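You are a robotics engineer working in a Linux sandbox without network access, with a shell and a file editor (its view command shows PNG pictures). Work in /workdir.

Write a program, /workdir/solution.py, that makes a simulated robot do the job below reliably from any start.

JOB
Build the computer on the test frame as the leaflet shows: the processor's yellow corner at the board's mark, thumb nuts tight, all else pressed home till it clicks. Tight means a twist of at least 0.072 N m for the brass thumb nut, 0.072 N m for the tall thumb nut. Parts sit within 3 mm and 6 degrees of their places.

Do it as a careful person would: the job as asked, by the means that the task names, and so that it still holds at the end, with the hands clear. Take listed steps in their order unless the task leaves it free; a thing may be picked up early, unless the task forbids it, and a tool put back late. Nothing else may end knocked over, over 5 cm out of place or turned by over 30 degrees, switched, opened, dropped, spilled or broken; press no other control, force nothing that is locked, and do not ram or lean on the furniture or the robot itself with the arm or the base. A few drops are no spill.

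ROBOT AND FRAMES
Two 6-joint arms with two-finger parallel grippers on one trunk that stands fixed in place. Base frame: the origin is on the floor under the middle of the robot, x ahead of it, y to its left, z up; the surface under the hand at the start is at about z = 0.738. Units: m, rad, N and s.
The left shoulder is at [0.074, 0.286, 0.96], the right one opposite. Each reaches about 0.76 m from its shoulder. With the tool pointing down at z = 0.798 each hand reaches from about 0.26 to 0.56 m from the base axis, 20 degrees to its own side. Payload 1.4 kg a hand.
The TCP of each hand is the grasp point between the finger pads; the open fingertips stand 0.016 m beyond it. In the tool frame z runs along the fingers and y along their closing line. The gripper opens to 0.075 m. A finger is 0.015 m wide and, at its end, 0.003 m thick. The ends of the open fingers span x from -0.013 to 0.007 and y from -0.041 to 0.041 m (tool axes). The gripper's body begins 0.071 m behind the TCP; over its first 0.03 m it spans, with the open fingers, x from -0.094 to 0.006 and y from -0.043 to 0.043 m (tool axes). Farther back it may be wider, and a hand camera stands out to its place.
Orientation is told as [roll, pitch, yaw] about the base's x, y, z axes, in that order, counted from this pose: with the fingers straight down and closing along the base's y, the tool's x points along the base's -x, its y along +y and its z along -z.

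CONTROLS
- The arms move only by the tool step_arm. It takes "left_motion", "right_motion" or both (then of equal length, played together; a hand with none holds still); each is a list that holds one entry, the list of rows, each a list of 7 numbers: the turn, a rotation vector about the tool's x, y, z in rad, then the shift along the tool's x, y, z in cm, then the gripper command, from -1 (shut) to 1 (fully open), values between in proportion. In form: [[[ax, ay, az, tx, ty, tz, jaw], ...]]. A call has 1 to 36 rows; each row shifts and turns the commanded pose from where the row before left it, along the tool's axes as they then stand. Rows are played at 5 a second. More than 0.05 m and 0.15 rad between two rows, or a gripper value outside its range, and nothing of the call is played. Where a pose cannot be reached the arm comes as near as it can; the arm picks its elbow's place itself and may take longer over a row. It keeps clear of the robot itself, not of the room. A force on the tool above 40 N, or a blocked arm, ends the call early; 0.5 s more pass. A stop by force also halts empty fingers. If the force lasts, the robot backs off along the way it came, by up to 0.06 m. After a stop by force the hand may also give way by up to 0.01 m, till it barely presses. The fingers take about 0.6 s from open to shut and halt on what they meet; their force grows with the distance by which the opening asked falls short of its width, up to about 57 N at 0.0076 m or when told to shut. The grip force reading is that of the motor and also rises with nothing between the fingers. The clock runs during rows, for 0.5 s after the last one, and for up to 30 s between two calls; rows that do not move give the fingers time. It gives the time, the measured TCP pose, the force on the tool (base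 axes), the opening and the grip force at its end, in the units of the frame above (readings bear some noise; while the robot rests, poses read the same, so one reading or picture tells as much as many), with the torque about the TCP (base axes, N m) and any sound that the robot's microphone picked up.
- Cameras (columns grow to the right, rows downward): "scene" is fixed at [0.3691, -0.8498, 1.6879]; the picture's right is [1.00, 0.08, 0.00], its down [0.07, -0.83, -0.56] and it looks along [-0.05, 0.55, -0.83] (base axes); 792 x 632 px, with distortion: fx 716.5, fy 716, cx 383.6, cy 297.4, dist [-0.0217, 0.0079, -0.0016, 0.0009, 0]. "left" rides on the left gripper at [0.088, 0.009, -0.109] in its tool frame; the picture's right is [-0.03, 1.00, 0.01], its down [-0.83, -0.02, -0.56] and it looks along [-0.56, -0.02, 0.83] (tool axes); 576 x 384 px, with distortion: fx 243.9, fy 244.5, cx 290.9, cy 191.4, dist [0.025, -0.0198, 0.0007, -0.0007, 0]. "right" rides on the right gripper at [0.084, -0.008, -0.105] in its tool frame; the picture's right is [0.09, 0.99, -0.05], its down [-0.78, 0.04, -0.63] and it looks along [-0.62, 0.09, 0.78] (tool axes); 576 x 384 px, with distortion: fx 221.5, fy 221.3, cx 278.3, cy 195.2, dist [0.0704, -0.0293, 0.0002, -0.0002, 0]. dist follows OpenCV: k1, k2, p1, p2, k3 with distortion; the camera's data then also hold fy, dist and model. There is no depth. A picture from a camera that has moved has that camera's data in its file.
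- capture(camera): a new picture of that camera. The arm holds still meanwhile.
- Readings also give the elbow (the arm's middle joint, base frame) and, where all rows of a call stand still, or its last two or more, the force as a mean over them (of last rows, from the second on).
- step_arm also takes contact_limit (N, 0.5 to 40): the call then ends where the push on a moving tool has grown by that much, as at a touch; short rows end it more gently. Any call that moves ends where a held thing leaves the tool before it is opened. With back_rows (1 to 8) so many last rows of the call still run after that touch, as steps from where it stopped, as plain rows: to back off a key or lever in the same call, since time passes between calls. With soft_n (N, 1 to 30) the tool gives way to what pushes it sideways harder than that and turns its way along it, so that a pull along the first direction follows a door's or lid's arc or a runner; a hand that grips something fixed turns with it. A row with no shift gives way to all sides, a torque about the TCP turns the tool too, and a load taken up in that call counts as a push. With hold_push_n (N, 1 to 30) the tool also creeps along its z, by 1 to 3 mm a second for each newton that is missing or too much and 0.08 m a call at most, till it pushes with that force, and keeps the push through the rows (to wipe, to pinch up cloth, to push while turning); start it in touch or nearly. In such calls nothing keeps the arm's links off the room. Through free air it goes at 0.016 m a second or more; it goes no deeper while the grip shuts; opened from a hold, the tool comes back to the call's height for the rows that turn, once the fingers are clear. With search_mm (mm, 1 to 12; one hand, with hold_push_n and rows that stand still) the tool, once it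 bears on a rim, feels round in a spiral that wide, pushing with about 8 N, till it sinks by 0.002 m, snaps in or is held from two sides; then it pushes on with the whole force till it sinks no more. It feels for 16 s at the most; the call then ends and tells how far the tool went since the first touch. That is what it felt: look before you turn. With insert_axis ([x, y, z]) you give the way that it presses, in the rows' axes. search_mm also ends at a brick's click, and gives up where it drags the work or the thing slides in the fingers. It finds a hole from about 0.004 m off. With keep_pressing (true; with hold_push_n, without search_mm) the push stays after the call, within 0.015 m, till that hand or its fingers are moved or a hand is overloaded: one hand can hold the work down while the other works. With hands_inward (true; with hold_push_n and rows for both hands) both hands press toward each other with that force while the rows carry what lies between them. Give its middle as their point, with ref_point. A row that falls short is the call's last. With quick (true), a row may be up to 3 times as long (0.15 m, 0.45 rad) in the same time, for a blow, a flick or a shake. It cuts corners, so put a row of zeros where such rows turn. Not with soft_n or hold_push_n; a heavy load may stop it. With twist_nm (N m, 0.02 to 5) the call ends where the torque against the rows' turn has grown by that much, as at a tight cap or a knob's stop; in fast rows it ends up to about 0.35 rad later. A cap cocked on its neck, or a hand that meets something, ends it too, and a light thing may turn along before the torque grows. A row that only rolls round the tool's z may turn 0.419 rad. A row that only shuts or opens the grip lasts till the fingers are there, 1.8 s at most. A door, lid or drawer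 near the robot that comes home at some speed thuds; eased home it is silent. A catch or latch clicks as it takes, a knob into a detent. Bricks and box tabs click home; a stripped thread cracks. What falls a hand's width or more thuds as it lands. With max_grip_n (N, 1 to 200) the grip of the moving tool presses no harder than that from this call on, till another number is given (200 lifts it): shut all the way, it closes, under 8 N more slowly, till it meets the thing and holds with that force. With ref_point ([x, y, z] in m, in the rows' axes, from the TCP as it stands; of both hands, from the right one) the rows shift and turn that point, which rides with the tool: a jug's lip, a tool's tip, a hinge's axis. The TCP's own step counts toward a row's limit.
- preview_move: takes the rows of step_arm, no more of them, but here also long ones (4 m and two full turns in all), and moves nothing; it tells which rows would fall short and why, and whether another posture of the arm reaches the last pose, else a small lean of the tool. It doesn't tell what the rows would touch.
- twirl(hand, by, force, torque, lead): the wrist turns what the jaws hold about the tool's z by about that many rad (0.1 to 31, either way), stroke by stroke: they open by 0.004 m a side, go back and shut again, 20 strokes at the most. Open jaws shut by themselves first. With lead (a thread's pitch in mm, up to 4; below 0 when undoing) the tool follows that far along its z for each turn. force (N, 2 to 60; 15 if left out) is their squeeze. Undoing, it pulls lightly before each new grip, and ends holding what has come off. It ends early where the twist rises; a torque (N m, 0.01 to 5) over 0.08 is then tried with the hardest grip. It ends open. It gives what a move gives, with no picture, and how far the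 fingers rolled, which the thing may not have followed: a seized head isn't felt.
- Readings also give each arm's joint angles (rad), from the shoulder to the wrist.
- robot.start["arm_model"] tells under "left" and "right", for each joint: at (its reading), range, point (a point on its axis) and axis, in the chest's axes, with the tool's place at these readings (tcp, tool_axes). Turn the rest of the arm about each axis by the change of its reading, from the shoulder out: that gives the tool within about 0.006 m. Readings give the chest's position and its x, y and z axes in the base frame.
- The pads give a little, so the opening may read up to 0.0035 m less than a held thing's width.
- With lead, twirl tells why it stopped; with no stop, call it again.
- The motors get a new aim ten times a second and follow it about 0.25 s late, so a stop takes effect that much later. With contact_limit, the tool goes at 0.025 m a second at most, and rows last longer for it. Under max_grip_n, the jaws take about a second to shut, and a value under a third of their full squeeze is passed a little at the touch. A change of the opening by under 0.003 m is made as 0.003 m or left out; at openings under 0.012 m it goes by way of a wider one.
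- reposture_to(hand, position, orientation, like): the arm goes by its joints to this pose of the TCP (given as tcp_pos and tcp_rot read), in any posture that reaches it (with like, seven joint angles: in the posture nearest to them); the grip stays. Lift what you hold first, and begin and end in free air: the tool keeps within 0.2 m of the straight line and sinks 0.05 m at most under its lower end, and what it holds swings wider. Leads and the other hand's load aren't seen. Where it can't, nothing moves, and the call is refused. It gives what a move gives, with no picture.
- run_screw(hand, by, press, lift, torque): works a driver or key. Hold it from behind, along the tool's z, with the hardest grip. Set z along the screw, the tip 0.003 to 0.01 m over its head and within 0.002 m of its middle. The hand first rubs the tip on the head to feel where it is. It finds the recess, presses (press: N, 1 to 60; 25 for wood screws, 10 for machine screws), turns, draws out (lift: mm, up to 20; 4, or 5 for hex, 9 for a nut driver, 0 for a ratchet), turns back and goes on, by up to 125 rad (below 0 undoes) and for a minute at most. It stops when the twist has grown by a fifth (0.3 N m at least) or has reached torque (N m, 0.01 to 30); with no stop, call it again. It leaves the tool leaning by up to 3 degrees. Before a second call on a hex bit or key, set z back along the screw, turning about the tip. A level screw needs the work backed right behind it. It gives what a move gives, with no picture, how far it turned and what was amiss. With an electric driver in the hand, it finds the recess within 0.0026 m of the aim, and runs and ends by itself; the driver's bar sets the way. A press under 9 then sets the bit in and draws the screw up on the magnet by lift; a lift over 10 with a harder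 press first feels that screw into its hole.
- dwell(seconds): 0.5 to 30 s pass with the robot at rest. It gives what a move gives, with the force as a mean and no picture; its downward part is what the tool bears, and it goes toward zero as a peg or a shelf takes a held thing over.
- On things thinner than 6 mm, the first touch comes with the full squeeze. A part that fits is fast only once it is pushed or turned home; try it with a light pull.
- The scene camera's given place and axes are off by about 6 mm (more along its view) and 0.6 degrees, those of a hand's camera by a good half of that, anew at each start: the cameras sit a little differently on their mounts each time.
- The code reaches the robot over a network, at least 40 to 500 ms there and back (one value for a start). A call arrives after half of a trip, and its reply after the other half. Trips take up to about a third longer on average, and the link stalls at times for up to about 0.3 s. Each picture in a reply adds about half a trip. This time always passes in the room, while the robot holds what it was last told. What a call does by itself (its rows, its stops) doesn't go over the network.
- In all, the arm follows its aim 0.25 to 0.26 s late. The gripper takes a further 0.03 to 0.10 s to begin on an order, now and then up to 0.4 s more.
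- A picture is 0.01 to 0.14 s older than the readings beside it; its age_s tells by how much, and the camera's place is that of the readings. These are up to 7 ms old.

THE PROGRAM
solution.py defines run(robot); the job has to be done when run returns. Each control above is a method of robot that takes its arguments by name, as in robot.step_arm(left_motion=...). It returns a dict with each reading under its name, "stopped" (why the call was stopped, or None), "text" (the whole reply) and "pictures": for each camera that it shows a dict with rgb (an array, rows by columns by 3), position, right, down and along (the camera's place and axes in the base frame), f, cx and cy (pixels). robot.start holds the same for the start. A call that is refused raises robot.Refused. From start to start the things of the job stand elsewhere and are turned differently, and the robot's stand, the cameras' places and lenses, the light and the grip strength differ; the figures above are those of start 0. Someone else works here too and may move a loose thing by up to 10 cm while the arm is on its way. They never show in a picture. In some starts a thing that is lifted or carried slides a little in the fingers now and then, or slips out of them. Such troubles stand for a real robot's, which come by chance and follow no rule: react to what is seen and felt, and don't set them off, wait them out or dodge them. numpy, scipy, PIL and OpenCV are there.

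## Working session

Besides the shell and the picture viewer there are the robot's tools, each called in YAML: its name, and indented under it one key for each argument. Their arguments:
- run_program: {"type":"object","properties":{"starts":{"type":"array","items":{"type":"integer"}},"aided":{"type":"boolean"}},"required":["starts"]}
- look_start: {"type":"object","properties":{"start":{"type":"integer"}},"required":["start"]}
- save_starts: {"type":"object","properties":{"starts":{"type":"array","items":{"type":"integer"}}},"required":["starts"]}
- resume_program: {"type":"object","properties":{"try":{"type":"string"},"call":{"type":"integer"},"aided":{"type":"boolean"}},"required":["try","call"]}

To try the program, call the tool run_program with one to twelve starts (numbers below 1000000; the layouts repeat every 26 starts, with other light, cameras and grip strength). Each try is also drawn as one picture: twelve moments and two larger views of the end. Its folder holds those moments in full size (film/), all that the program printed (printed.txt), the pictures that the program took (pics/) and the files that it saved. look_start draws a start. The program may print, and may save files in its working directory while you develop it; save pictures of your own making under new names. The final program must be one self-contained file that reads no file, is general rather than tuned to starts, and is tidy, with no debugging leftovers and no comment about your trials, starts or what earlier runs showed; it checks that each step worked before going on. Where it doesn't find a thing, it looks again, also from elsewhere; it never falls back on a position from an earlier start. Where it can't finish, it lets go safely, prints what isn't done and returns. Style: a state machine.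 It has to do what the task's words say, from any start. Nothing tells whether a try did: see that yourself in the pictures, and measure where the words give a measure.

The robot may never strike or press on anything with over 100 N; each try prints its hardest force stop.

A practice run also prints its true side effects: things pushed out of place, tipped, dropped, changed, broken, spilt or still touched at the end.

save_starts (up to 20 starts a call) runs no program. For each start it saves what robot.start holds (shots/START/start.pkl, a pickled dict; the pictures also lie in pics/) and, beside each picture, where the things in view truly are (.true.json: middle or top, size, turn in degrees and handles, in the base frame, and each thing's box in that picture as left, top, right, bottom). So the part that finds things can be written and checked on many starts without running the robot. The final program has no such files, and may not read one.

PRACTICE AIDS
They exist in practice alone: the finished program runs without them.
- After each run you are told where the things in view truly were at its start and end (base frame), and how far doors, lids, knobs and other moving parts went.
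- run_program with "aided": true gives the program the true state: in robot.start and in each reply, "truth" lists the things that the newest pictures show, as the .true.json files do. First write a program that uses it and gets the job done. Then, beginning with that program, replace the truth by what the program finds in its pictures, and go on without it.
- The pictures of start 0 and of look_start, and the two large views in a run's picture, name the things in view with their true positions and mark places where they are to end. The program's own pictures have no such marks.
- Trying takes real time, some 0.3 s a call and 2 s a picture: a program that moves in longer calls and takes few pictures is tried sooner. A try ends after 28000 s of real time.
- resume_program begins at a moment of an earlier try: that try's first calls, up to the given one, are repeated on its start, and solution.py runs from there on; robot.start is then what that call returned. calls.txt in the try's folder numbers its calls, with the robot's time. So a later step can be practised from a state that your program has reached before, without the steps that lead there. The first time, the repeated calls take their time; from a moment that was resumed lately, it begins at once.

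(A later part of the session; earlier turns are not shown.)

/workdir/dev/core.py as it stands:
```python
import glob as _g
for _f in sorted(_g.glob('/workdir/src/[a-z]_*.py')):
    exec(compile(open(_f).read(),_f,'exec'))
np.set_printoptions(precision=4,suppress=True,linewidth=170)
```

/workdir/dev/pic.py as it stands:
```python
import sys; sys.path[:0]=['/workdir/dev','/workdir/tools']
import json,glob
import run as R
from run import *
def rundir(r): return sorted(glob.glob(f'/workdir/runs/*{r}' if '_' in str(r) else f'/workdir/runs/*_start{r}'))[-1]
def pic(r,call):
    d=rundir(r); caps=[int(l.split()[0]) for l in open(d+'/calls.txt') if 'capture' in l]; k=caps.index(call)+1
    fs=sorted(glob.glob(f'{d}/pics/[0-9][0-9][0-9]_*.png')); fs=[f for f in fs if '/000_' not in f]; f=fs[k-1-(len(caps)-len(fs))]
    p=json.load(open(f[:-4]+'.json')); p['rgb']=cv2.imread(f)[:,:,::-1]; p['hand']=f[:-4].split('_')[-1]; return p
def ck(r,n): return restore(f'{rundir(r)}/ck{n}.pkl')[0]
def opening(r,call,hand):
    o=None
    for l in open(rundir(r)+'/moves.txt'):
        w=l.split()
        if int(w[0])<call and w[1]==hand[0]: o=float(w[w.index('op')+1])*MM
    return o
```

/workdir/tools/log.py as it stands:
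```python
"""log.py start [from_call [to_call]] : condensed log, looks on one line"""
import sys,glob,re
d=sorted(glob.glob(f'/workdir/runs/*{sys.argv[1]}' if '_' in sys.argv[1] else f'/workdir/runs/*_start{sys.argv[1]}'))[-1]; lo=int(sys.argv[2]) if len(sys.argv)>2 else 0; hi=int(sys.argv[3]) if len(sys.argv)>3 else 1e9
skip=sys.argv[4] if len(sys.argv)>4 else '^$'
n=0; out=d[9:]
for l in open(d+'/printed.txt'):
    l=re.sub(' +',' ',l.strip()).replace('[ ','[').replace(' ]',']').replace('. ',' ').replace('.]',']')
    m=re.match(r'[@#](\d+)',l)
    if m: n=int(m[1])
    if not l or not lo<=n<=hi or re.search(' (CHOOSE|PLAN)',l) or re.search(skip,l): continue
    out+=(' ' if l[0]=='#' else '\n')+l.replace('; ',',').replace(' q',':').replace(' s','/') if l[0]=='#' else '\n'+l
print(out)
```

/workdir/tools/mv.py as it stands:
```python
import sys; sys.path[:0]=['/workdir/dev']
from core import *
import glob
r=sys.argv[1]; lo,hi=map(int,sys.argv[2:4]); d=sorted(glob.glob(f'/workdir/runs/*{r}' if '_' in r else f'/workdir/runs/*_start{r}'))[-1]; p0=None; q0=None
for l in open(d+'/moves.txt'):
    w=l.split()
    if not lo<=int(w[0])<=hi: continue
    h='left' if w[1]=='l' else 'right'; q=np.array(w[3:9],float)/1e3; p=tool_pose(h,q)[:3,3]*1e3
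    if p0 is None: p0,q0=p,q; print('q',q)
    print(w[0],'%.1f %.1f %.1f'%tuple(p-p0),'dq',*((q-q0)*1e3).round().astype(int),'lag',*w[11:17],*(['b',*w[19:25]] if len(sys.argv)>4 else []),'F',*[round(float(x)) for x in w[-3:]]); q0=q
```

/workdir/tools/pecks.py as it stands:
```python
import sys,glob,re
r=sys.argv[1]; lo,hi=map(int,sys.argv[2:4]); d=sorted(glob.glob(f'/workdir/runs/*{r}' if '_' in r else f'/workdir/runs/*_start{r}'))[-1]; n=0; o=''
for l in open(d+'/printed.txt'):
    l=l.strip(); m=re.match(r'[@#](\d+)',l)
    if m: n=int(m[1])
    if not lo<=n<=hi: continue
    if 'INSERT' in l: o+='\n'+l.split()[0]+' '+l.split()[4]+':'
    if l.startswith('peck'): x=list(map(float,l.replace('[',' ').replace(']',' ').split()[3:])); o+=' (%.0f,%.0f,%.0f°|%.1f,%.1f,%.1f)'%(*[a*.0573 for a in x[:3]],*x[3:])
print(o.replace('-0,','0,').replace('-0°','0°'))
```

```bash
cd /workdir && cat src/j_transfer* src/e_kin*; cat dev/run.py; cat tools/o.py | head -30
```

```text
# ---------------------------------------------------------------------------------------------
# Choosing hand and grasp, and where to set a part down when one grasp cannot do it all
# ---------------------------------------------------------------------------------------------

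STAND_OFF, ARMS_LENGTH, LEG_COST = 0.035, 0.07, 2.5
ORIENTATIONS = Rotation.from_quat(np.random.default_rng(0).normal(size=(1500, 4))).as_matrix()


def backed_off(poses, distance=STAND_OFF):
    """Where a hand comes from to take hold, and goes to after letting go: back along the fingers, and up."""
    return shift(distance * unit(UP - poses[..., :3, 2])) @ poses


def gape(world, grasp, skew=0.0):
    """How far the jaws open to pass over a part that is skewed against them by some angle."""
    return min(round(grasp.width * world.size / np.cos(skew) + 0.022 * np.tan(skew) + 0.009, 3), FULL_OPENING)


class Leg:
    """What one hand does with a part. It takes the part turned some way round, with the hand off the grasp by a
    misfit. It brings the part to a station, to a meeting with the other hand's grasp, or some way round to its seat."""

    def __init__(self, arm, grasp, turned=UPRIGHT, misfit=UPRIGHT):
        self.arm, self.grasp, self.turned, self.misfit = arm, grasp, turned, misfit
        self.station = self.meeting = self.taker = self.way = None


class Grips:
    """The cost of holding a part with each arm and grasp, for any poses of the part."""

    def __init__(self, world, thing, grasps=None):
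        self.world, self.thing, self.grasps = world, thing, grasps or thing.kind.grasps
        self.tools = np.array([grasp.tool(world.size) for grasp in self.grasps])
        if isinstance(thing.parent, Arm):
            self.tools[self.grasps.index(thing.grasp)] = inverse(thing.pose.T)
        self.clutter = Clutter.around(world, but=[thing])
        own = np.array([[grasp.cost + thing.failures[arm.hand, grasp] for grasp in self.grasps] for arm in world.arms])
        self.own = self.by_clearance(self.tools[None], own[None], Clutter(-np.inf, [(np.eye(4), thing.shape.blocks)]))[0]

    def by_reach(self, hands):
        """Costs by pose, arm and grasp, of hand poses given by pose and grasp."""
        lean, slant = angle_from_up(-hands[..., :3, 2]), abs(hands[..., 2, 1])
        costs = np.stack([np.where((lean < 1.2) & (slant < 0.65), lean ** 2 + 4 * slant, np.inf)] * 2, 1) + self.own
        for a, arm in enumerate(self.world.arms):
            for height in (0, 0.025):
                p, g = np.nonzero(np.isfinite(costs[:, a]))
                room = arm.room(raised(hands[p, g], height))
                costs[p, a, g] += np.where(room > 0.03, 5 * np.maximum(0.25 - room, 0), np.inf)
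        return costs

    def by_clearance(self, hands, costs, clutter, skew=0.0):
        """These costs, raised where the hand comes close to clutter."""
        costs, openings = costs.copy(), np.array([gape(self.world, grasp, skew) for grasp in self.grasps])
        for (a, arm), opening in itertools.product(enumerate(self.world.arms), np.unique(openings)):
            balls = hand_balls(arm, opening)
            balls[:, 3] += 0.03 * np.maximum(-balls[:, 2], 0)
            pairs = np.argwhere(np.isfinite(costs[:, a]) & (openings == opening))
            for p, g in (batch.T for batch in np.array_split(pairs, len(pairs) // 1000 + 1)):
                gap = clutter.gap(hands[p, g], balls, 0.002)
                if clutter is self.clutter:
                    gap = np.minimum(gap, clutter.gap(backed_off(hands[p, g], 0.02), balls, 0.002))
                costs[p, a, g] += np.where(gap > -0.001, 400 * (0.002 - gap), np.inf)
        return costs

    def at(self, T):
        """Costs by arm and grasp of holding the part in a pose, and the ways round that cost least."""
        hands = (T @ self.thing.kind.turns)[:, None] @ self.tools
        costs = self.by_clearance(hands, self.by_reach(hands), self.clutter)
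        return costs.min(0), self.thing.kind.turns[costs.argmin(0)]

    def taking(self):
        """Like at(), for the part as it lies, with the misfits that the closing jaws put right."""
        hands = (self.thing.T @ self.thing.kind.turns)[:, None] @ self.tools
        bites = shift(np.array([grasp.bite for grasp in self.grasps]))
        pivots, wide = shift((hands @ bites)[..., :3, 3]), np.array([grasp.width > 0.025 for grasp in self.grasps])
        best, turned, misfits = np.full(self.own.shape, np.inf), *np.zeros((2, *self.own.shape, 4, 4))
        if isinstance(self.thing.parent, Arm):
            best[self.world.arms.index(self.thing.parent), self.grasps.index(self.thing.grasp)] = 0
            return best, turned + UPRIGHT, misfits + UPRIGHT
        for skew, side in itertools.product(np.arange(0, 36, 7) * DEG, (1, -1)):
            if self.thing.kind is MEMORY and angle_from_up(self.thing.T[:3, 2]) < 0.5:
                skewed = hands @ bites @ turn(0, side * skew) @ inverse(bites)
            else:
                skewed = pivots @ turn(2, side * skew) @ inverse(pivots) @ hands
            costs = self.by_reach(skewed) + 12 * skew + np.where(wide & (skew > 0.3), np.inf, 0)
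            costs = self.by_clearance(skewed, np.where(costs < best, costs, np.inf), self.clutter, skew)
            better, way = costs.min(0) < best, costs.argmin(0)
            best[better], turned[better] = costs.min(0)[better], self.thing.kind.turns[way][better]
            misfits[better] = (inverse(hands) @ skewed)[way, np.arange(len(wide))][better]
        return best, turned, misfits


def free_spots(world, thing, shunned=()):
    """Places on the table with room for a part, spread out, the roomiest first. shunned: circles to keep out of."""
    spots = np.array(list(itertools.product(np.arange(0.2, 0.66, 0.02), np.arange(-0.6, 0.61, 0.02), [world.level + 0.01])))
    clutter, chart = Clutter.around(world, but=[thing]), world.chart
    clutter.level = -np.inf
    room = np.minimum(clutter.gap(shift(spots), np.zeros((1, 4)), 0.2), chart.to_edge[chart.cells(spots)])
    for middle, radius in shunned:
        room = np.minimum(room, norm(spots[:, :2] - middle[:2]) - radius)
    room = np.minimum(room - thing.shape.radius, 0.06) - 0.02 * norm(spots[:, :2] - (0.36, 0))
    chosen = []
    for spot in spots[np.argsort(-room)[:(room > 0.012).sum()]]:
        if all(norm(spot - other) > 0.03 + 0.15 * norm(spot[:2] - (0.36, 0)) for other in chosen):
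            chosen.append(spot)
    return np.array(chosen[:16]).reshape(-1, 3)


def stations(world, thing, shunned=()):
    """Poses in which a part may be set down on the table."""
    shape, poses = thing.shape, []
    for spot, rest in itertools.product(free_spots(world, thing, shunned), thing.kind.rests[list(thing.kind.stable)]):
        height = world.level - ((shape.corners - shape.middle) @ rest[2, :3]).min()
        ways = yaws(12)[:max(12 // len(thing.kind.turns), 1) if rest[2, 2] > 0.9 else 12]
        poses += list(shift((*spot[:2], height)) @ ways @ rest @ shift(-shape.middle))
    return poses


@functools.cache
def passing_costs(world, kind):
    """Costs, by the left hand's grasp and the right hand's, of passing a part from one to the other."""
    tools = np.array([grasp.tool(world.size) for grasp in kind.grasps])
    openings = np.array([gape(world, grasp) for grasp in kind.grasps])
    facing = tools[:, :3, 2] @ tools[:, :3, 2].T
    gaps = np.zeros_like(facing)
    for left, right in itertools.product(np.unique(openings), repeat=2):
        blocks, balls = np.vstack([Shape(finger_solids(left)).blocks, HAND_BLOCKS[1:]]), hand_balls(world.arms[1], right)
        balls[:, 3] += 0.15 * np.maximum(-balls[:, 2], 0)
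        for g in np.flatnonzero(openings == left):
            others = (openings == right) & (facing[g] < 0.6)
            gaps[g, others] = Clutter(-np.inf, [(tools[g], blocks)]).gap(tools[others], balls, 0.012)
    return np.where(gaps > 0.003, LEG_COST + 150 * (0.012 - gaps) + (facing + 0.2) ** 2, np.inf)


def meeting(world, thing, grasps):
    """A pose in the air in which both hands can hold a part, the left and the right with these grasps."""
    places = [(x, y, world.level + z) for x in (0.3, 0.37) for y in (-0.1, 0, 0.1) for z in (0.16, 0.21)]
    poses = (shift(places)[:, None] @ pose(ORIENTATIONS, np.zeros((len(ORIENTATIONS), 3))) @ shift(-thing.shape.middle)).reshape(-1, 4, 4)
    costs, clutter = np.zeros(len(poses)), Clutter.around(world, but=[thing])
    for arm, grasp in zip(world.arms, grasps):
        hands = poses @ grasp.tool(world.size)
        room = np.minimum(arm.room(hands), arm.room(hands @ shift((0, 0, -ARMS_LENGTH))))
        costs += np.where(room > 0.15, 4 * np.maximum(0.5 - room, 0), np.inf) + (1 + (hands @ arm.mount.T)[:, 2, 2]) ** 2
    for k in np.argsort(costs)[:min(np.isfinite(costs).sum(), 40)]:
        if all(clutter.gap(poses[k] @ grasp.tool(world.size) @ shift([(0, 0, 0), (0, 0, -ARMS_LENGTH)]), hand_balls(arm, 0.03)).min() > 0.025
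               for arm, grasp in zip(world.arms, grasps)):
            return poses[k], costs[k]
    return None, np.inf


class Route:
    """The cheapest way to bring a part to a pose; given none, to any place that is not shunned.

    A hold is an arm with a grasp, numbered arm by arm. The hold changes at stations on the table or from hand to
    hand; each such change is checked in full only once it is part of the cheapest way."""

    def __init__(self, world, thing, goal, shunned=()):
        self.world, self.thing, self.goal, self.grips = world, thing, goal, Grips(world, thing)
        self.taking, self.turned, self.misfits = self.grips.taking()
        self.ending, self.ways = self.grips.at(goal) if goal is not None else (np.full_like(self.taking, np.inf), None)
        self.count, self.ending = len(self.grips.grasps), 1.5 * self.ending
        if isinstance(thing.parent, Arm) and thing.failures[thing.parent.hand, thing.grasp] >= 2:
            self.ending[self.taking == 0] += 4 * LEG_COST
        roundabout = not (self.taking + self.ending).min() < self.taking.min() + self.ending.min() + LEG_COST
        self.places = stations(world, thing, shunned) if roundabout else []
        turns = thing.kind.turns[::len(thing.kind.turns) // 12 or 1]
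        self.holding = np.array([self.grips.by_reach((T @ turns)[:, None] @ self.grips.tools).min(0).ravel() for T in self.places]
                                + [np.full(2 * self.count, np.inf)])
        self.passing = np.full((2 * self.count, 2 * self.count), np.inf)
        if roundabout and thing.kind.handed:
            costs = passing_costs(world, thing.kind) + (self.grips.own[0][:, None] + self.grips.own[1]) / 4
            self.passing[:self.count, self.count:], self.passing[self.count:, :self.count] = costs, costs.T
        self.station_ways, self.meetings = {}, {}

    def cheapest(self):
        """The holds of the cheapest way, each with the station at which it ends, if at any."""
        onward, choices = self.ending.ravel(), []
        for _ in range(4):
            leaving = self.holding + onward if self.goal is not None else np.zeros_like(self.holding)
            options = np.vstack([self.holding + leaving.min(1)[:, None] + LEG_COST, self.passing + onward[:, None], self.ending.ravel()])
            onward = options.min(0)
            choices.insert(0, (options.argmin(0), leaving.argmin(1)))
        hold, way = (self.taking.ravel() + onward).argmin(), []
        self.cost = self.taking.ravel()[hold] + onward[hold]
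        for chosen, leavers in choices if np.isfinite(self.cost) else ():
            station = chosen[hold] if chosen[hold] < len(self.holding) else None
            way.append((hold, station))
            hold = chosen[hold] - len(self.holding) if station is None else leavers[station]
            if hold == 2 * self.count or (station is not None and self.goal is None):
                return way
        return way + [(hold, None)] if way else []

    def checked(self, way):
        """Whether all changes of hold on a way have been checked. If not, the first that was not is checked now."""
        for (hold, station), (after, _) in zip(way, way[1:] + [(None, None)]):
            if station is not None and station not in self.station_ways:
                costs, ways = self.grips.at(self.places[station])
                self.holding[station], self.station_ways[station] = costs.ravel(), ways.reshape(-1, 4, 4)
                return False
            if station is None and after is not None and (hold, after) not in self.meetings:
                T, cost = meeting(self.world, self.thing, [self.grips.grasps[k % self.count] for k in sorted((hold, after))])
                self.meetings[hold, after] = self.meetings[after, hold] = T
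                self.passing[[hold, after], [after, hold]] += max(cost - 1.5, 0) / 2
                return False
        return True

    def first_leg(self):
        way = self.cheapest()
        while not self.checked(way):
            way = self.cheapest()
        if not way:
            return None
        (hold, station), grasps = way[0], self.grips.grasps
        a, g = divmod(hold, self.count)
        self.thing.note = '%.1f ' % self.cost + ''.join('LR'[k // self.count] + '%.0f' % (grasps[k % self.count].lean / DEG) + str((grasps[k % self.count].point * 1e3).round().astype(int).tolist()).replace(' ', '') + ('=' if s is None else '_') for k, s in way) + ('~%.0f' % (norm(to_twist(self.misfits[a, g])[:3]) / DEG)).replace('~0', '')  #DBG
        leg = Leg(self.world.arms[a], grasps[g], self.turned[a, g], self.misfits[a, g])
        if station is not None:
            leg.station = self.places[station] @ self.station_ways[station][hold]
        elif len(way) > 1:
            leg.meeting, leg.taker = self.meetings[hold, way[1][0]], grasps[way[1][0] % self.count]
        else:
            leg.way = self.ways[a, g]
        return leg


# ---------------------------------------------------------------------------------------------
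# Arm kinematics
# ---------------------------------------------------------------------------------------------

SHOULDER = {"left": np.array([0.06, 0.3, 0.96]), "right": np.array([0.06, -0.3, 0.96])}
LINKS = [(0, 0, 0), (0.02, 0, 0), (0, 0, 0.264), (0.245, 0, 0.06), (0, 0, -0.074), (0, 0, 0)]
AXES = [2, 1, 1, 1, 0, 2]
DOWN = turn(1, np.pi)
WRIST_TO_TOOL = shift((-0.044, 0, -0.1663)) @ DOWN
LOWEST = np.array([-2.58, -1.536, -1.536, -3.107, -1.536, -2.059])
HIGHEST = np.array([2.58, 2.059, 1.483, -0.035, 1.536, 2.059])
STIFFNESS = np.array([80.0, 80.0, 80.0, 10.0, 10.0, 10.0])
LINK_MASSES = [(1, 1.47, (0, 0, 0.13)), (2, 0.98, (0.12, 0, 0.055)), (3, 0.47, (0, 0, -0.05)),
               (4, 0.4, (0, 0, 0)), (5, 0.75, (0, 0, -0.07))]


def link_poses(hand, q):
    """Poses of the six links and of the tool."""
    poses = [shift(SHOULDER[hand])]
    for k in range(6):
        poses.append(poses[-1] @ shift(LINKS[k]) @ turn(AXES[k], q[..., k]))
    return poses[1:] + [poses[-1] @ WRIST_TO_TOOL]


def tool_pose(hand, q):
    return link_poses(hand, q)[-1]


def joints_for(hand, T):
    """Joint angles for tool pose(s), and the room (rad) left to the nearest limit."""
    wrist = T @ inverse(WRIST_TO_TOOL)
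    x, y, z = np.moveaxis(wrist[..., :3, 3] - SHOULDER[hand], -1, 0)
    swing = np.arctan2(y, x)
    M = turn(2, -swing) @ wrist
    pitch = np.arctan2(M[..., 0, 2], M[..., 2, 2])
    out, up = np.hypot(x, y) - 0.02 + 0.074 * np.sin(pitch), z + 0.074 * np.cos(pitch)
    upper, fore = 0.264, np.hypot(0.245, 0.06)
    cosine = (out ** 2 + up ** 2 - upper ** 2 - fore ** 2) / (2 * upper * fore)
    bend = np.arccos(np.clip(cosine, -1, 1))
    lift = np.arctan2(out, up) - np.arctan2(fore * np.sin(bend), upper + fore * np.cos(bend))
    elbow = bend - np.arctan2(0.245, 0.06)
    q = np.stack([swing, lift, elbow, pitch - lift - elbow, np.arcsin(np.clip(-M[..., 1, 2], -1, 1)),
                  np.arctan2(M[..., 1, 0], M[..., 1, 1])], -1)
    return q, np.minimum(np.minimum(q - LOWEST, HIGHEST - q).min(-1), 0.65 * (0.989 - cosine))


def jacobian(hand, q):
    """Twist of the tool, in its own axes, for a turn of each joint."""
    poses = link_poses(hand, q)
    return np.stack([adjoint(inverse(poses[6]) @ poses[k])[:, AXES[k]] for k in range(6)], 1)


def gravity_torques(hand, q):
    poses = link_poses(hand, q)
    torques = np.zeros(6)
    for link, mass, middle in LINK_MASSES:
        place = poses[link][:3] @ (*middle, 1)
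        for k in range(1, link + 1):
            lever, axis = place - poses[k][:3, 3], poses[k][:3, AXES[k]]
            torques[k] += 9.81 * mass * (lever[0] * axis[1] - lever[1] * axis[0])
    return torques
"""runs the state machine with logs, overlays and checkpoints"""
import sys; sys.path[:0]=['/workdir/dev','/workdir/tools']
from h import *
import glob
class Proxy:
    def __init__(s,r,n=0): s.r=r; s.n=n; s.start=r.start; s.Refused=r.Refused; s.clock=r.start['clock']; s.truth=[]; s.peak=0
    def __getattr__(s,k):
        def f(**kw):
            s.n+=1; rep=getattr(s.r,k)(**kw); s.clock=rep.get('clock',s.clock)
            if k=='capture': s.truth=rep.get('truth',[])
            else:
                x=[l[:200] for l in rep['text'].split('\n') if l and not l.startswith(('left_','right_','clock','chest','left joints','right joints','stops so far'))]
                if x: print('   !!',s.n,x)
            return rep
        return f
def trace(*a): print('  ',*[x.round(1) if isinstance(x,np.ndarray) else '%.1f'%x if isinstance(x,float) else x for x in a],flush=True)
core.trace=trace; P=None
real_look,real_track=World.look,World.track
def look(w,arm):
    v=real_look(w,arm); v.n=P.n; return v
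def track(w,v,t,*a,**k):
    r=real_track(w,v,t,*a,**k)
    v.log=getattr(v,'log',[])+[f'{t.kind.name[:5]}'+(' -' if r is None else f'{"" if r else " NO"} q{w.last[0].quality*100:.0f} s{w.last[1]:.0f}')]; w.view=v; return r
real_inspect=core.inspect
def logged(w,arm,things):
    v=w.view; print(f'     #{v.n}',arm.hand[0],'; '.join(v.log),flush=True)
    cv2.imwrite(f'o{v.n:03d}.jpg',draw(w,v,[t for t in things if t.found]))
def inspect(w,arm,*things):
    r=real_inspect(w,arm,*things); logged(w,arm,things); return r
core.logged=logged; core.SQ=[45]
World.look,World.track,core.inspect=look,track,inspect
real_take=Arm.take
def take_(a,rep):
    real_take(a,rep)
    if hasattr(a,'command') and P: c=joints_for(a.hand,a.command)[0]; i=lambda v:' '.join('%d'%x for x in (v*1e3).round()); print(P.n,a.hand[0],'q',i(a.q),'| lag',i(c-a.q),'| bias',i(a.bias),'| op %.1f F'%(a.opening*1e3),*rep[a.hand+'_force'],file=open('moves.txt','a'))
Arm.take=take_
class Pk(pickle.Pickler):
    def persistent_id(s,o):
        if isinstance(o,Kind): return ('k',o.name)
        if isinstance(o,Grasp): return next(('g',k.name,k.grasps.index(o)) for k in KIT if o in k.grasps)
        if isinstance(o,Proxy): return ('r',)
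        if isinstance(o,(View,Fit)): return ('n',)
class Un(pickle.Unpickler):
    def persistent_load(s,p):
        if p[0]=='r': return P
        if p[0]=='n': return None
        k=next(k for k in KIT if k.name==p[1]); return k if p[0]=='k' else k.grasps[p[2]]
DEFAULTS=dict(seated=False,hint=None,stopped=False)
def restore(path): return Un(open(path,'rb')).load()
def drive(robot,hook=None,verbose=True):
    global P
    P=Proxy(robot); t0=time.time()
    if robot.start['clock']>1:
        c=robot.start['clock']; q=robot.start['left_joint angles']+robot.start['right_joint angles']; best=None
        for f in glob.glob('/workdir/runs/*/ck.txt'):
            for l in open(f):
                n,ck,*qq=map(float,l.split()); d=abs(np.array(qq)-q).max()*100+abs(ck-c)*.02
                if best is None or d<best[0]: best=d,f.replace('ck.txt',f'ck{int(n)}.pkl'),int(n)
        print('resume',best); b,state=restore(best[1]); P.n=best[2]
        for o in b.world.things+b.world.arms+b.seats+[b]:
            for k,v in DEFAULTS.items(): o.__dict__.setdefault(k,v)
        for s in b.seats:
            if s.done and s.part: s.part.seated=True
    else: b,state=Builder(P),State.SURVEY
    try:
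        while state is not State.DONE:
            for a in b.world.arms: a.reply={k:v for k,v in a.reply.items() if k!='pictures'}
            if not os.path.exists(f'ck{P.n}.pkl') and (robot.start['clock']<=1 or P.n>best[2]):
                Pk(open(f'ck{P.n}.pkl','wb')).dump((b,state))
                print(P.n,P.clock,*np.concatenate([np.insert(a.q*JOINT_SIGNS[a.hand]+JOINT_ZEROS,2,0) for a in b.world.arms]).round(4),file=open('ck.txt','a'))
            if hook: state=hook(b,state) or state
            if state is State.DONE: break
            print(f'@{P.n} t{P.clock:.0f} real{time.time()-t0:.0f} {state.name}',b.thing.kind.name if b.thing and state is not State.CHOOSE else '',getattr(b.thing,'note','') if state is State.TAKE else '',flush=True)
            was=state; state=b.step(state)
            if was is State.FIND and b.thing.parent: print('   found',(b.thing.middle*1e3).round(),'up',b.thing.T[2,:3].round(1),'w%.2f c%.0f'%(b.thing.weight,b.thing.certainty))
            if was is State.SURVEY: print('   scale %.3f'%b.world.size,'missing',[t.kind.name for t in b.world.things if not t.parent])
    except Exception: traceback.print_exc(file=sys.stdout)
    print(f'END @{P.n} t{P.clock:.0f} real{time.time()-t0:.0f}','\n'*2500)
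"""o.py cols scale run:call[:x,y,half] ... -> v/a.png"""
import sys,glob,cv2,numpy as np
c,s=int(sys.argv[1]),float(sys.argv[2]); ims=[]
for a in sys.argv[3:]:
    r,n,*k=a.split(':'); d=sorted(glob.glob(f'/workdir/runs/*{r}' if '_' in r else f'/workdir/runs/*_start{r}'))[-1]; im=cv2.imread(f'{d}/o{int(n):03d}.jpg')
    if k: x,y,h=map(int,k[0].split(',')); im=cv2.getRectSubPix(im,(3*h,2*h),(x,y))
    im=cv2.resize(im,(int(576*s),int(384*s)),interpolation=cv2.INTER_AREA); cv2.putText(im,f'{r}:{n}',(4,14),0,.5,(0,255,255),1); ims.append(im)
while len(ims)%c: ims.append(ims[0]*0)
cv2.imwrite('/workdir/v/a.png',np.vstack([np.hstack(ims[i:i+c]) for i in range(0,len(ims),c)]))
```

```bash
cd /workdir && python tools/log.py 11 51 110 | cut -c1-150 | head -60; python tools/o.py 2 1.2 11:70 11:73 11:77 11:81 2>&1 | tail -1; ls runs/045_start11/o0[67]* | tr '\n' ' '
```

```text
runs/045_start11
@51 t113 real108 TAKE mainboard 1.6 L40[0,74,21]= #53 l test:78/7,mainb:67/2 #56 l mainb:69/5 #59 l mainb:67/9 #64 l mainb:68/0 #66 l mainb:67/1
held [0.3 -0.2 -0.5]
@66 t139 real123 INSERT mainboard #69 l test:62/1,mainb:63/2 #71 l test:66/28,mainb:63/3 #74 l test:67/5,mainb:64/22
peck 0.0 0.0 [-19.3 -31.6 -0.7 8.6 0.1 10.6] #77 l test:68/7,mainb:65/22
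peck -0.0 0.0 [0.2 -45.7 -0.9 8.3 0.6 7.9] #81 l test:66/5,mainb:64/655
peck 0.0 -0.0 [-1.2 -67.9 -3.3 7.9 0.9 6.4] #85 l test:61/7,mainb:65/768
peck 0.3 0.4 [-1.7 -68.7 -1.7 7.8 0.2 6.1] #89 l test:64/4,mainb:64/35
peck -0.6 -0.1 [0.4 -47.9 -0.1 7.8 -0.1 7.1] #93 l test:64/3,mainb:64/46
peck 0.0 -0.0 [-0.4 -50.3 0.3 7.9 -0.6 7.3] #97 l test:63/1,mainb:60/285
peck -0.2 0.9 [-2.2 -56.2 -0.3 7.8 -0.4 6.9] #102 l test:60/5,mainb:61/864
peck -0.5 -0.9 [-2.2 -70.2 -0.3 7.7 -0.4 5.8] #106 l test:56/2,mainb:61/723
peck 1.0 0.4 [-2.3 -70 0.8 7.5 -0.6 5.8] #110 l test:60/25,mainb:60/527
peck -1.1 0.5 [4 -63.5 -2 8.5 -1.3 6.7]

runs/045_start11/o064.jpg runs/045_start11/o066.jpg runs/045_start11/o069.jpg runs/045_start11/o071.jpg runs/045_start11/o074.jpg runs/045_start11/o077.jpg 
```

```bash
cd /workdir && python tools/o.py 2 1.2 11:69 11:71 11:74 11:77; python tools/mv.py 045_start11 66 78 | cut -c1-170; python tools/pecks.py 045_start11 66 180 | cut -c1-400
```

```text
q [-0.991 -0.029  0.25  -0.232  0.019  0.017]
67 0.0 0.0 0.0 dq 0 0 0 0 0 0 lag 1 -11 -8 8 -7 -12 F 3 -1 0
68 247.8 359.4 -194.7 dq 75 1031 -676 -859 326 503 lag 1 -2 -1 -23 25 0 F -3 4 -1
70 249.3 362.1 -199.4 dq 0 5 12 -17 16 -7 lag 11 4 -5 -34 15 -11 F 3 -8 1
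72 248.5 361.3 -202.0 dq -6 13 -15 10 14 0 lag 8 27 7 -56 3 1 F -1 -3 4
73 248.3 361.8 -202.8 dq 3 0 1 2 -8 7 lag 5 39 12 -38 -12 6 F 0 1 6
75 249.0 361.4 -202.9 dq 3 -2 5 -8 -8 2 lag 10 25 3 -56 0 -6 F -4 5 7
76 248.9 361.9 -204.4 dq 4 1 2 -1 -12 2 lag 8 38 12 -44 -10 3 F -7 6 6
78 249.3 361.4 -203.5 dq -2 -3 5 -8 6 -4 lag 4 27 1 -57 16 -9 F -1 0 5

@66 mainboard: (-1,-2,0°|8.6,0.1,10.6) (0,-3,0°|8.3,0.6,7.9) (0,-4,0°|7.9,0.9,6.4) (0,-4,0°|7.8,0.2,6.1) (0,-3,0°|7.8,-0.1,7.1) (0,-3,0°|7.9,-0.6,7.3) (0,-3,0°|7.8,-0.4,6.9) (0,-4,0°|7.7,-0.4,5.8) (0,-4,0°|7.5,-0.6,5.8) (0,-4,0°|8.5,-1.3,6.7) (0,-4,0°|8.3,-1.4,6.2) (0,-4,0°|8.4,-1.9,6.3) (-1,-3,0°|9.6,-2.6,8.8) (-2,-3,0°|9.1,-2.3,9.7) (-2,-4,0°|9.0,-1.4,9.2) (-2,-4,0°|8.8,-0.8,9.2) (-1,-4,0°|10.8,
```

View /workdir/v/a.png

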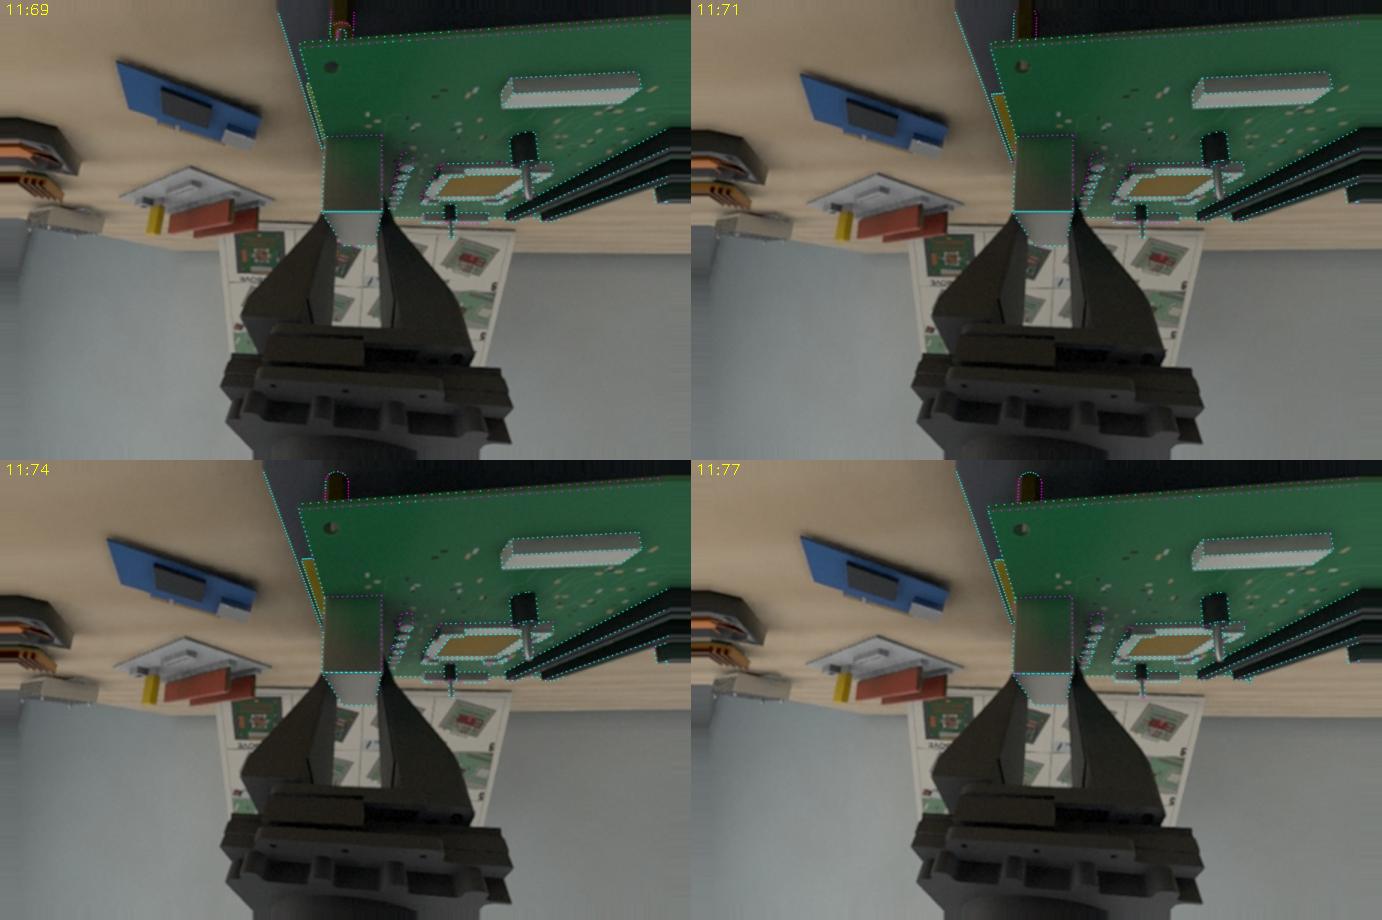

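```bash
cd /workdir && python tools/log.py 16 1438 1475 | cut -c1-260; ls runs/045_start16/o14[4-6]* | sed 's/.*\///' | tr '\n' ' '; python tools/log.py 6 344 348 | cut -c1-260; python tools/log.py 6 374 382 | cut -c1-260; cat tools/raw.py | head -3
```

```text
runs/045_start16 #1438 l mainb:78/7,cooli:69/5,fan g:79/6
sits [-1 2.3 6.6 -0.1 0 1.2]
@1438 t2610 real2526 TAKE memory module 6.5 R30[25,0,23]= #1441 r/lott:66/93,memor:62/46,memor:66/106 #1446 r memor:67/10 #1450 r memor:70/33 #1457 r memor:65/16 #1459 r memor:64/2
held [0.5 -3 -3.1]
@1459 t2642 real2545 INSERT memory module #1461 r mainb:41/69,memor:69/116
insert: the mainboard does not show where it was
@1463 t2657 real2576 RECOVER memory module
!! 1467 ['heard: thud, thud']
!! 1468 ['heard: thud, thud'] #1469 l mainb:66/13 #1470 r memor:74/1
@1470 t2672 real2600 HAND_OVER memory module #1473 r memor:77/1 #1475 l memor:76/2
o1441.jpg o1446.jpg o145.jpg o1450.jpg o1457.jpg o1459.jpg o1461.jpg o1469.jpg runs/045_start6 #344 l brass:74/4
held [-0.5 -0.7 -0.5]
@344 t712 real591 INSERT brass thumb nut #346 l mainb:42/3,brass:46/8
insert: the mainboard does not show where it was
@348 t722 real600 RECOVER brass thumb nut
runs/045_start6 #374 l brass:74/0
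held [0.1 0.1 -0.2]
@374 t772 real638 INSERT brass thumb nut #377 l mainb:42/2,brass:45/13 #379 l mainb:40/12,brass:45/5
insert: the mainboard does not show where it was
@382 t791 real658 RECOVER brass thumb nut
"""raw.py cols scale run:call[:x,y,half] ... (x,y,half in overlay pixels) -> v/a.png"""
import sys; sys.path[:0]=['/workdir/dev']
from pic import *
```

```bash
cd /workdir && python tools/o.py 3 0.9 16:1441 16:1450 16:1457 16:1459 16:1461 16:1469 6:346 6:377 6:379
```

```text
(no output)
```

View /workdir/v/a.png

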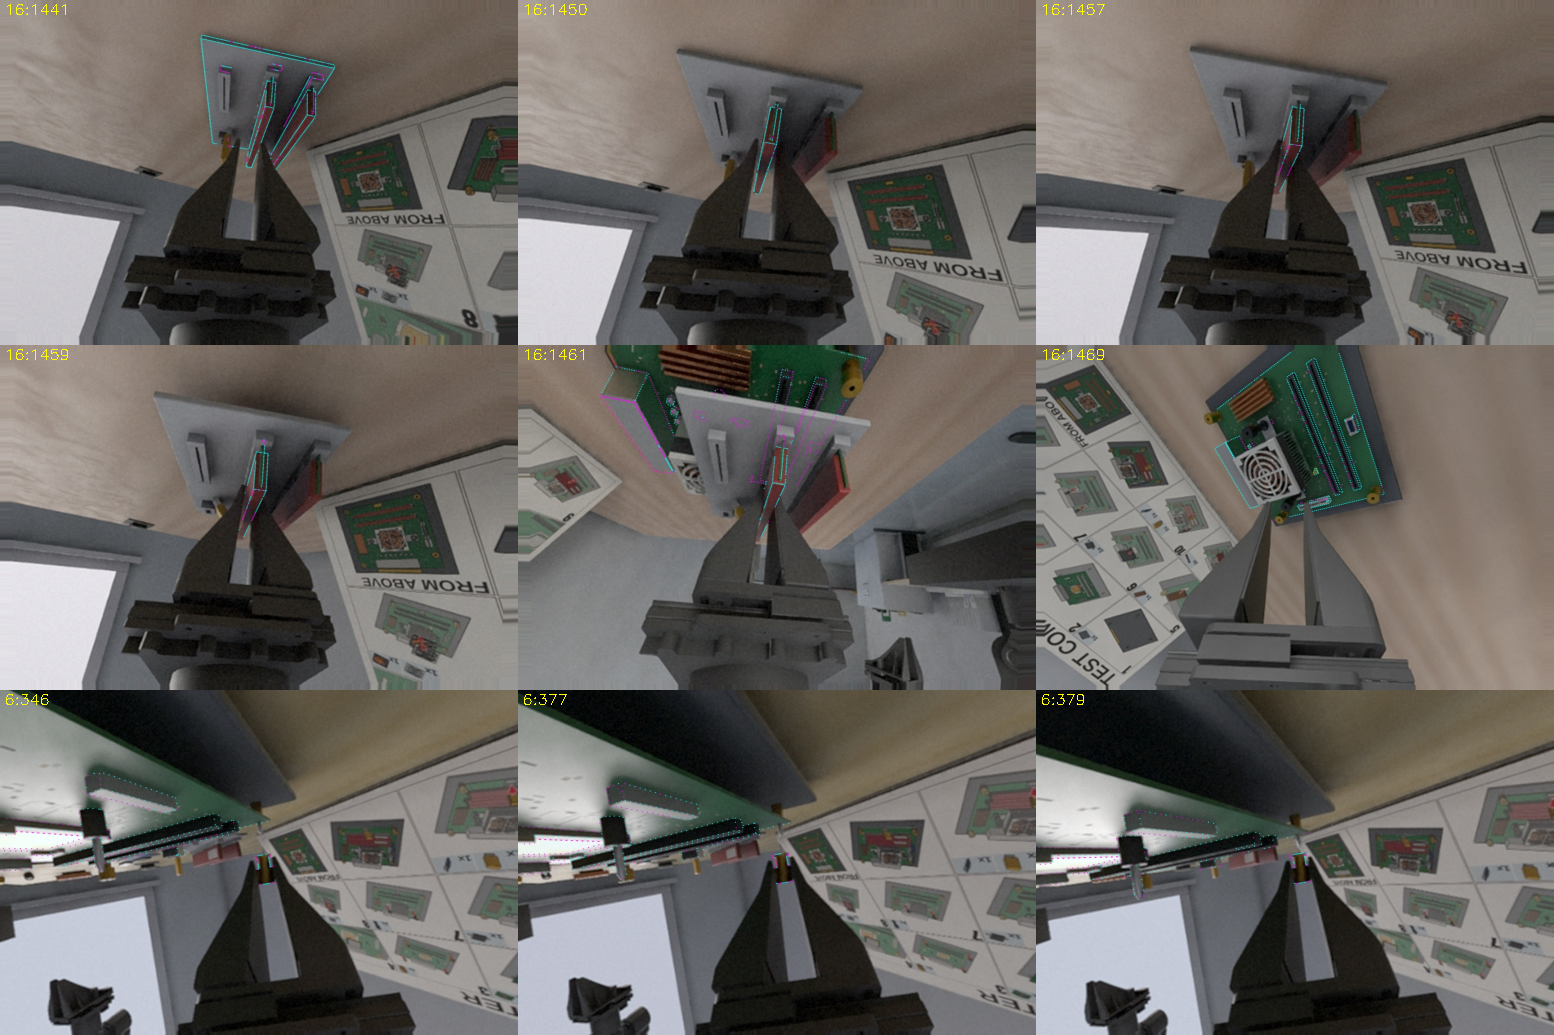

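```bash
cd /workdir && sed -n 1,260p src/d_vision*
```

```text
# ---------------------------------------------------------------------------------------------
# Pictures, and fitting a shape's edges to them
# ---------------------------------------------------------------------------------------------

def colour_features(rgb):
    r, g, b = np.moveaxis(np.log(np.maximum(rgb, 0) + np.float32(8)), -1, 0)
    return np.stack([np.log(np.maximum(rgb, 0).mean(-1) + np.float32(8)), r - g, b - g], -1)


class View:
    """An undistorted picture. Poses handed to its methods are in the camera's axes.

    tint is the camera's colour cast; wood is the table's colour as last seen, if it has been."""

    def __init__(self, picture, tint, wood):
        self.focal = np.array([picture["f"], picture["fy"]])
        self.centre = np.array([picture["cx"], picture["cy"]])
        self.size = np.array(picture["rgb"].shape[1::-1])
        lens = np.array([[self.focal[0], 0, self.centre[0]], [0, self.focal[1], self.centre[1]], [0, 0, 1]])
        u, v = cv2.initUndistortRectifyMap(lens, np.array(picture["dist"]), None, lens,
                                           tuple(map(int, self.size)), cv2.CV_32FC1)
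        self.rgb = cv2.remap(np.float32(picture["rgb"] / tint), u, v, cv2.INTER_CUBIC, borderMode=cv2.BORDER_REPLICATE)
        self.valid = np.pad(((u > 3) & (v > 4) & (u < self.size[0] - 4) & (v < self.size[1] - 4))[3:-3, 3:-3], 3)
        self.features = colour_features(cv2.GaussianBlur(self.rgb, (0, 0), 0.6))
        some = self.features[10:260:3, ::3].reshape(-1, 3)
        if wood is None:
            warmth = some[:, 1] - some[:, 2]
            wood = np.median(some[warmth > 0.6 * np.percentile(warmth, 90)], 0)
        wooden = some[(abs(some - wood)[:, 1:] < 0.12).all(1)]
        self.wood = np.median(wooden, 0) if len(wooden) > 1500 else wood
        self.palette = np.array(list(PALETTE.values()), np.float32)
        self.palette[:, 0] += self.wood[0]
        self.palette[0, :3] = self.wood

    def project(self, points):
        return points[..., :2] / np.maximum(points[..., 2:], 1e-3) * self.focal + self.centre

    def rays(self, pixels):
        flat = (pixels - self.centre) / self.focal
        return np.concatenate([flat, np.ones_like(flat[..., :1])], -1)

    def cells(self, pixels):
        """Row and column indices of pixels, kept within the picture."""
        whole = np.clip(pixels + 0.5, 0, self.size - 1).astype(int)
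        return whole[..., 1], whole[..., 0]

    def sample(self, pixels):
        return cv2.remap(self.rgb, pixels.astype(np.float32), None, cv2.INTER_LINEAR,
                         borderMode=cv2.BORDER_REPLICATE)

    def odds(self, features, material):
        """Likelihood of colours under a material, against a colour that may be anything."""
        entry = self.palette[material]
        distance = sum(np.square((features[..., k] - entry[..., k]) / entry[..., k + 3]) for k in range(3))
        return 0.12 / entry[..., 3:].prod(-1) / np.square(np.square(1 + distance / 5))

    def likeness(self, features, material):
        return np.log(self.odds(features, material))

    def wooden(self, features):
        return (abs(features - self.wood + (0.1, 0, 0.02)) < (0.6, 0.08, 0.09)).all(-1)

    def uncovered(self, bodies):
        """Mask of the pixels at which none of these (shape, pose) bodies shows."""
        mask = np.uint8(self.valid)
        for shape, T in bodies:
            for block in shape.blocks:
                corners = apply(T, np.array(list(itertools.product(*block.T))))
                if corners[:, 2].max() > 0.01:
                    corners[:, 2] = np.maximum(corners[:, 2], 0.01)
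                    cv2.fillConvexPoly(mask, cv2.convexHull(np.int32(self.project(corners).round())), 0)
        return mask

    def cast(self, bodies, pixels):
        """For each pixel: which of the (shape, pose) bodies shows there (-1: none), its face and material."""
        rays = self.rays(pixels.reshape(-1, 2))
        nearest, body = np.zeros(len(rays)), np.full(len(rays), -1)
        face, material = np.zeros(len(rays), int), np.zeros(len(rays), int)
        directions = unit(rays)
        for number, (shape, T) in enumerate(bodies):
            middle = T[:3, :3] @ shape.middle + T[:3, 3]
            near = np.flatnonzero(middle @ middle - np.square(directions @ middle) < shape.radius ** 2)
            if len(near):
                nearness, met = shape.cast(inverse(T)[:3, 3], rays[near] @ T[:3, :3])
                nearer = nearness > nearest[near]
                k = near[nearer]
                nearest[k], body[k], face[k] = nearness[nearer], number, met[nearer]
                material[k] = shape.material[met[nearer]]
        return tuple(a.reshape(pixels.shape[:-1]) for a in (body, face, material))


class Outline:
    """Points on the edges of a shape that show in a view, each with the picture's edges near it."""

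    def __init__(self, view, shape, T, others, reach, limit=450):
        self.view = view
        self.spread_points(shape, T, limit)
        if len(self.points):
            self.keep_clear_points(shape, T, others)
        if len(self.points):
            self.find_edges(reach)

    def select(self, keep):
        for name in ("points", "pixels", "normals", "edge", "along"):
            setattr(self, name, getattr(self, name)[keep])

    def spread_points(self, shape, T, limit):
        view = self.view
        front = (shape.normals @ inverse(T)[:3, 3] > shape.offsets)[shape.sides]
        edges = np.flatnonzero((front.any(1) & shape.sharp) | (front[:, 0] != front[:, 1]))
        ends = apply(T, shape.ends[edges])
        ahead = ends[:, :, 2].min(1) > 0.01
        edges, ends = edges[ahead], ends[ahead]
        spans = np.diff(view.project(ends), axis=1)[:, 0]
        lengths = np.minimum(norm(spans), 500)
        total = np.cumsum(lengths)
        self.spacing = max(1.5, lengths.sum() / (2 * limit))
        stations = np.arange(self.spacing / 2, lengths.sum(), self.spacing)
        k = np.minimum(np.searchsorted(total, stations), len(edges) - 1)
        share = 1 - (total[k] - stations) / lengths[k]
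        self.along = share * ends[k, 0, 2] / (share * ends[k, 0, 2] + (1 - share) * ends[k, 1, 2])
        self.edge = edges[k]
        a, b = shape.ends[self.edge, 0], shape.ends[self.edge, 1]
        self.points = a + (b - a) * self.along[:, None]
        self.pixels = view.project(apply(T, self.points))
        self.normals = unit(spans[k]) @ np.array([[0, 1.0], [-1.0, 0]])
        self.select(view.valid[view.cells(self.pixels)])

    def keep_clear_points(self, shape, T, others):
        """Drop points that are hidden, lie on a seam, or have another edge right beside them."""
        probes = self.pixels[:, None] + np.array([-1.9, -0.15, 0.15, 1.9])[:, None] * self.normals[:, None]
        body, face, material = self.view.cast([(shape, T), *others], probes)
        face = np.where(body == 0, face, 0)
        own = (body == 0) & (shape.owner[face] == shape.owner[shape.sides[self.edge, :1]])
        alike = material[:, 1] == material[:, 2]
        flush = (body[:, 1] == body[:, 2]) & ((shape.normals[face[:, 1]] * shape.normals[face[:, 2]]).sum(1) > 0.8)
        clean = (material[:, 0] == material[:, 1]) & (material[:, 2] == material[:, 3])
        broad = (face[:, 0] == face[:, 1]) & (face[:, 2] == face[:, 3])
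        keep = (own[:, 1] | own[:, 2]) & clean & ~(alike & (flush | ~broad))
        self.select(keep)
        self.materials = material[keep, 1:3]
        self.outward = own[keep, 1].astype(float) - own[keep, 2]
        self.trust = np.where(alike[keep] | (self.materials == MATERIAL["mirror"]).any(1), 0.25, 1.0)

    def find_edges(self, reach):
        """The few likeliest edges across each point: their offsets (px) and how well they suit."""
        view = self.view
        offsets = np.arange(-int(reach) - 3, int(reach) + 4)
        line = self.pixels[:, None] + offsets[:, None] * self.normals[:, None]
        beside = (self.normals @ np.array([[0, 1.0], [-1.0, 0]]))[:, None]
        rgb = (view.sample(line - beside) + view.sample(line) + view.sample(line + beside)) / 3
        slope = norm(rgb[:, 2:] - rgb[:, :-2])
        before, here, after = slope[:, :-2], slope[:, 1:-1], slope[:, 2:]
        features = colour_features(rgb)
        one, other = (view.likeness(features, self.materials[:, k, None]) for k in (0, 1))
        leaning = np.clip(one - other, -3, 3)
        suits = 1 / (1 + np.exp(leaning[:, 4:] - leaning[:, :-4]))
        for side in (one[:, :-4], other[:, 4:]):
            suits *= 0.3 + 0.7 / (1 + np.exp(-side - 1))
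        contrast = here / (rgb[:, 2:-2].mean(-1) + 25)
        merit = suits * contrast ** 2 / (contrast ** 2 + 0.15 ** 2) * ((here >= before) & (here > after))
        place = offsets[2:-2] + np.clip(0.5 * (after - before) / np.maximum(2 * here - before - after, 1e-6), -1, 1)
        best = np.argsort(-merit, axis=1)[:, :4]
        self.offsets, self.merit = np.take_along_axis(place, best, 1), np.take_along_axis(merit, best, 1)

    def pull(self, T, blur):
        """How far the picture's edges lie from the points at pose T (px), and how sure each is."""
        moved = ((self.view.project(apply(T, self.points)) - self.pixels) * self.normals).sum(1)
        misses = self.offsets - moved[:, None]
        votes = self.merit * np.exp(-0.5 * np.square(misses / blur))
        total = votes.sum(1)
        return (votes * misses).sum(1) / (total + 1e-9), total / (total + 0.15)

    def motion(self, T):
        """Pixels that each point moves across its edge for a twist of the shape in its own axes."""
        seen = apply(T, self.points)
        across = self.normals * self.view.focal / seen[:, 2:]
        direction = np.c_[across, -(across * seen[:, :2]).sum(1) / seen[:, 2]] @ T[:3, :3]
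        return np.c_[np.cross(self.points, direction), direction]

    def weights(self, sure):
        """Points on one edge err together, so a long edge counts for little more than a short one."""
        company = np.minimum(np.bincount(self.edge, sure)[self.edge], 50 / self.spacing)
        return sure * self.trust / (0.3 ** 2 + company * 0.2 ** 2)

    def equations(self, T, blur):
        """Normal equations for a twist of the pose. The outline as a whole may look a little fat or thin."""
        miss, sure = self.pull(T, blur)
        rows = np.c_[self.motion(T), self.outward]
        weighted = rows.T * self.weights(sure) / max(1.0, blur)
        H, g = weighted @ rows, weighted @ miss
        link = H[:6, 6] / (H[6, 6] + 1 / 0.2 ** 2)
        return H[:6, :6] - np.outer(link, H[6, :6]), g[:6] - link * g[6]

    def agreement(self, T):
        """Share of the outline that the picture bears out."""
        return float(self.pull(T, 0.8)[1] @ self.trust / (self.trust.sum() + 2))


class Fit:
    """Pose of a shape in a view, refined from a guess with a given spread (covariance of its twist)."""

    def __init__(self, view, shape, guess, spread, others=(), reaches=(8, 4, 2)):
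        self.pose, self.information, self.quality, self.length = guess, np.zeros((6, 6)), 0.0, 0.0
        self.gradient, self.radius = np.zeros(6), shape.radius
        prior = np.linalg.inv(spread)
        for reach in reaches:
            self.outline = Outline(view, shape, self.pose, others, reach, 450 if reach < 4 else 250)
            if len(self.outline.points) < 6:
                return
            for blur in np.geomspace(0.6 * reach, max(0.2 * reach, 0.6), 5):
                H, g = self.outline.equations(self.pose, blur)
                step = np.linalg.solve(H + prior, g - prior @ to_twist(inverse(guess) @ self.pose))
                self.pose = self.pose @ from_twist(step)
        self.information, self.gradient = H, g - H @ step
        self.quality = self.outline.agreement(self.pose)
        self.length = self.outline.trust.sum() * self.outline.spacing

    def resize(self, shape):
        """A larger shape looks the same from as much farther away."""
        self.pose, self.radius = pose(self.pose[:3, :3], self.pose[:3, 3] * shape.radius / self.radius), shape.radius


def search(view, shape, guess, doubt, others):
    """The best of as many fits, from scattered guesses, as the doubt about the pose calls for."""
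    middle = adjoint(shift(-shape.middle)) @ doubt @ adjoint(shift(-shape.middle)).T
    astray = np.sqrt(np.trace(middle[3:, 3:]) + np.trace(middle[:3, :3]) * shape.radius ** 2 / 3)
    pixels = astray * view.focal[0] / max(norm(apply(guess, shape.middle[None])[0]), 0.05)
    reaches = [reach for reach in (20, 10) if reach < 2.5 * pixels] + [5, 3, 2]
    scatter = np.random.default_rng(0).normal(size=(int(min(pixels, 16)), 6)) @ np.linalg.cholesky(doubt).T
    best = Fit(view, shape, guess, doubt, others, reaches)
    for twist in scatter[2:]:
        if best.quality > 0.6 or not best.length:
            break
        fit = Fit(view, shape, guess @ from_twist(0.8 * twist), doubt, others, reaches)
        best = max(best, fit, key=lambda f: f.quality)
    return best


# ---------------------------------------------------------------------------------------------
# Spotting a part anywhere on the table by the pattern of its colours
# ---------------------------------------------------------------------------------------------

CELLS, SPAN = 20, 1.25
ELEVATIONS = np.array([24, 31, 40, 50, 62, 78]) * DEG


def square_grid(count):
    line = ((np.arange(count) + 0.5) * 2 / count - 1) * SPAN
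    return np.stack(np.meshgrid(line, line), -1).reshape(-1, 2)


def telling_materials(shape):
    return np.setdiff1d(shape.material, [MATERIAL["mirror"]])


def memberships(view, features, materials):
    """For each colour, how likely it is each of these materials rather than the table or something else."""
```

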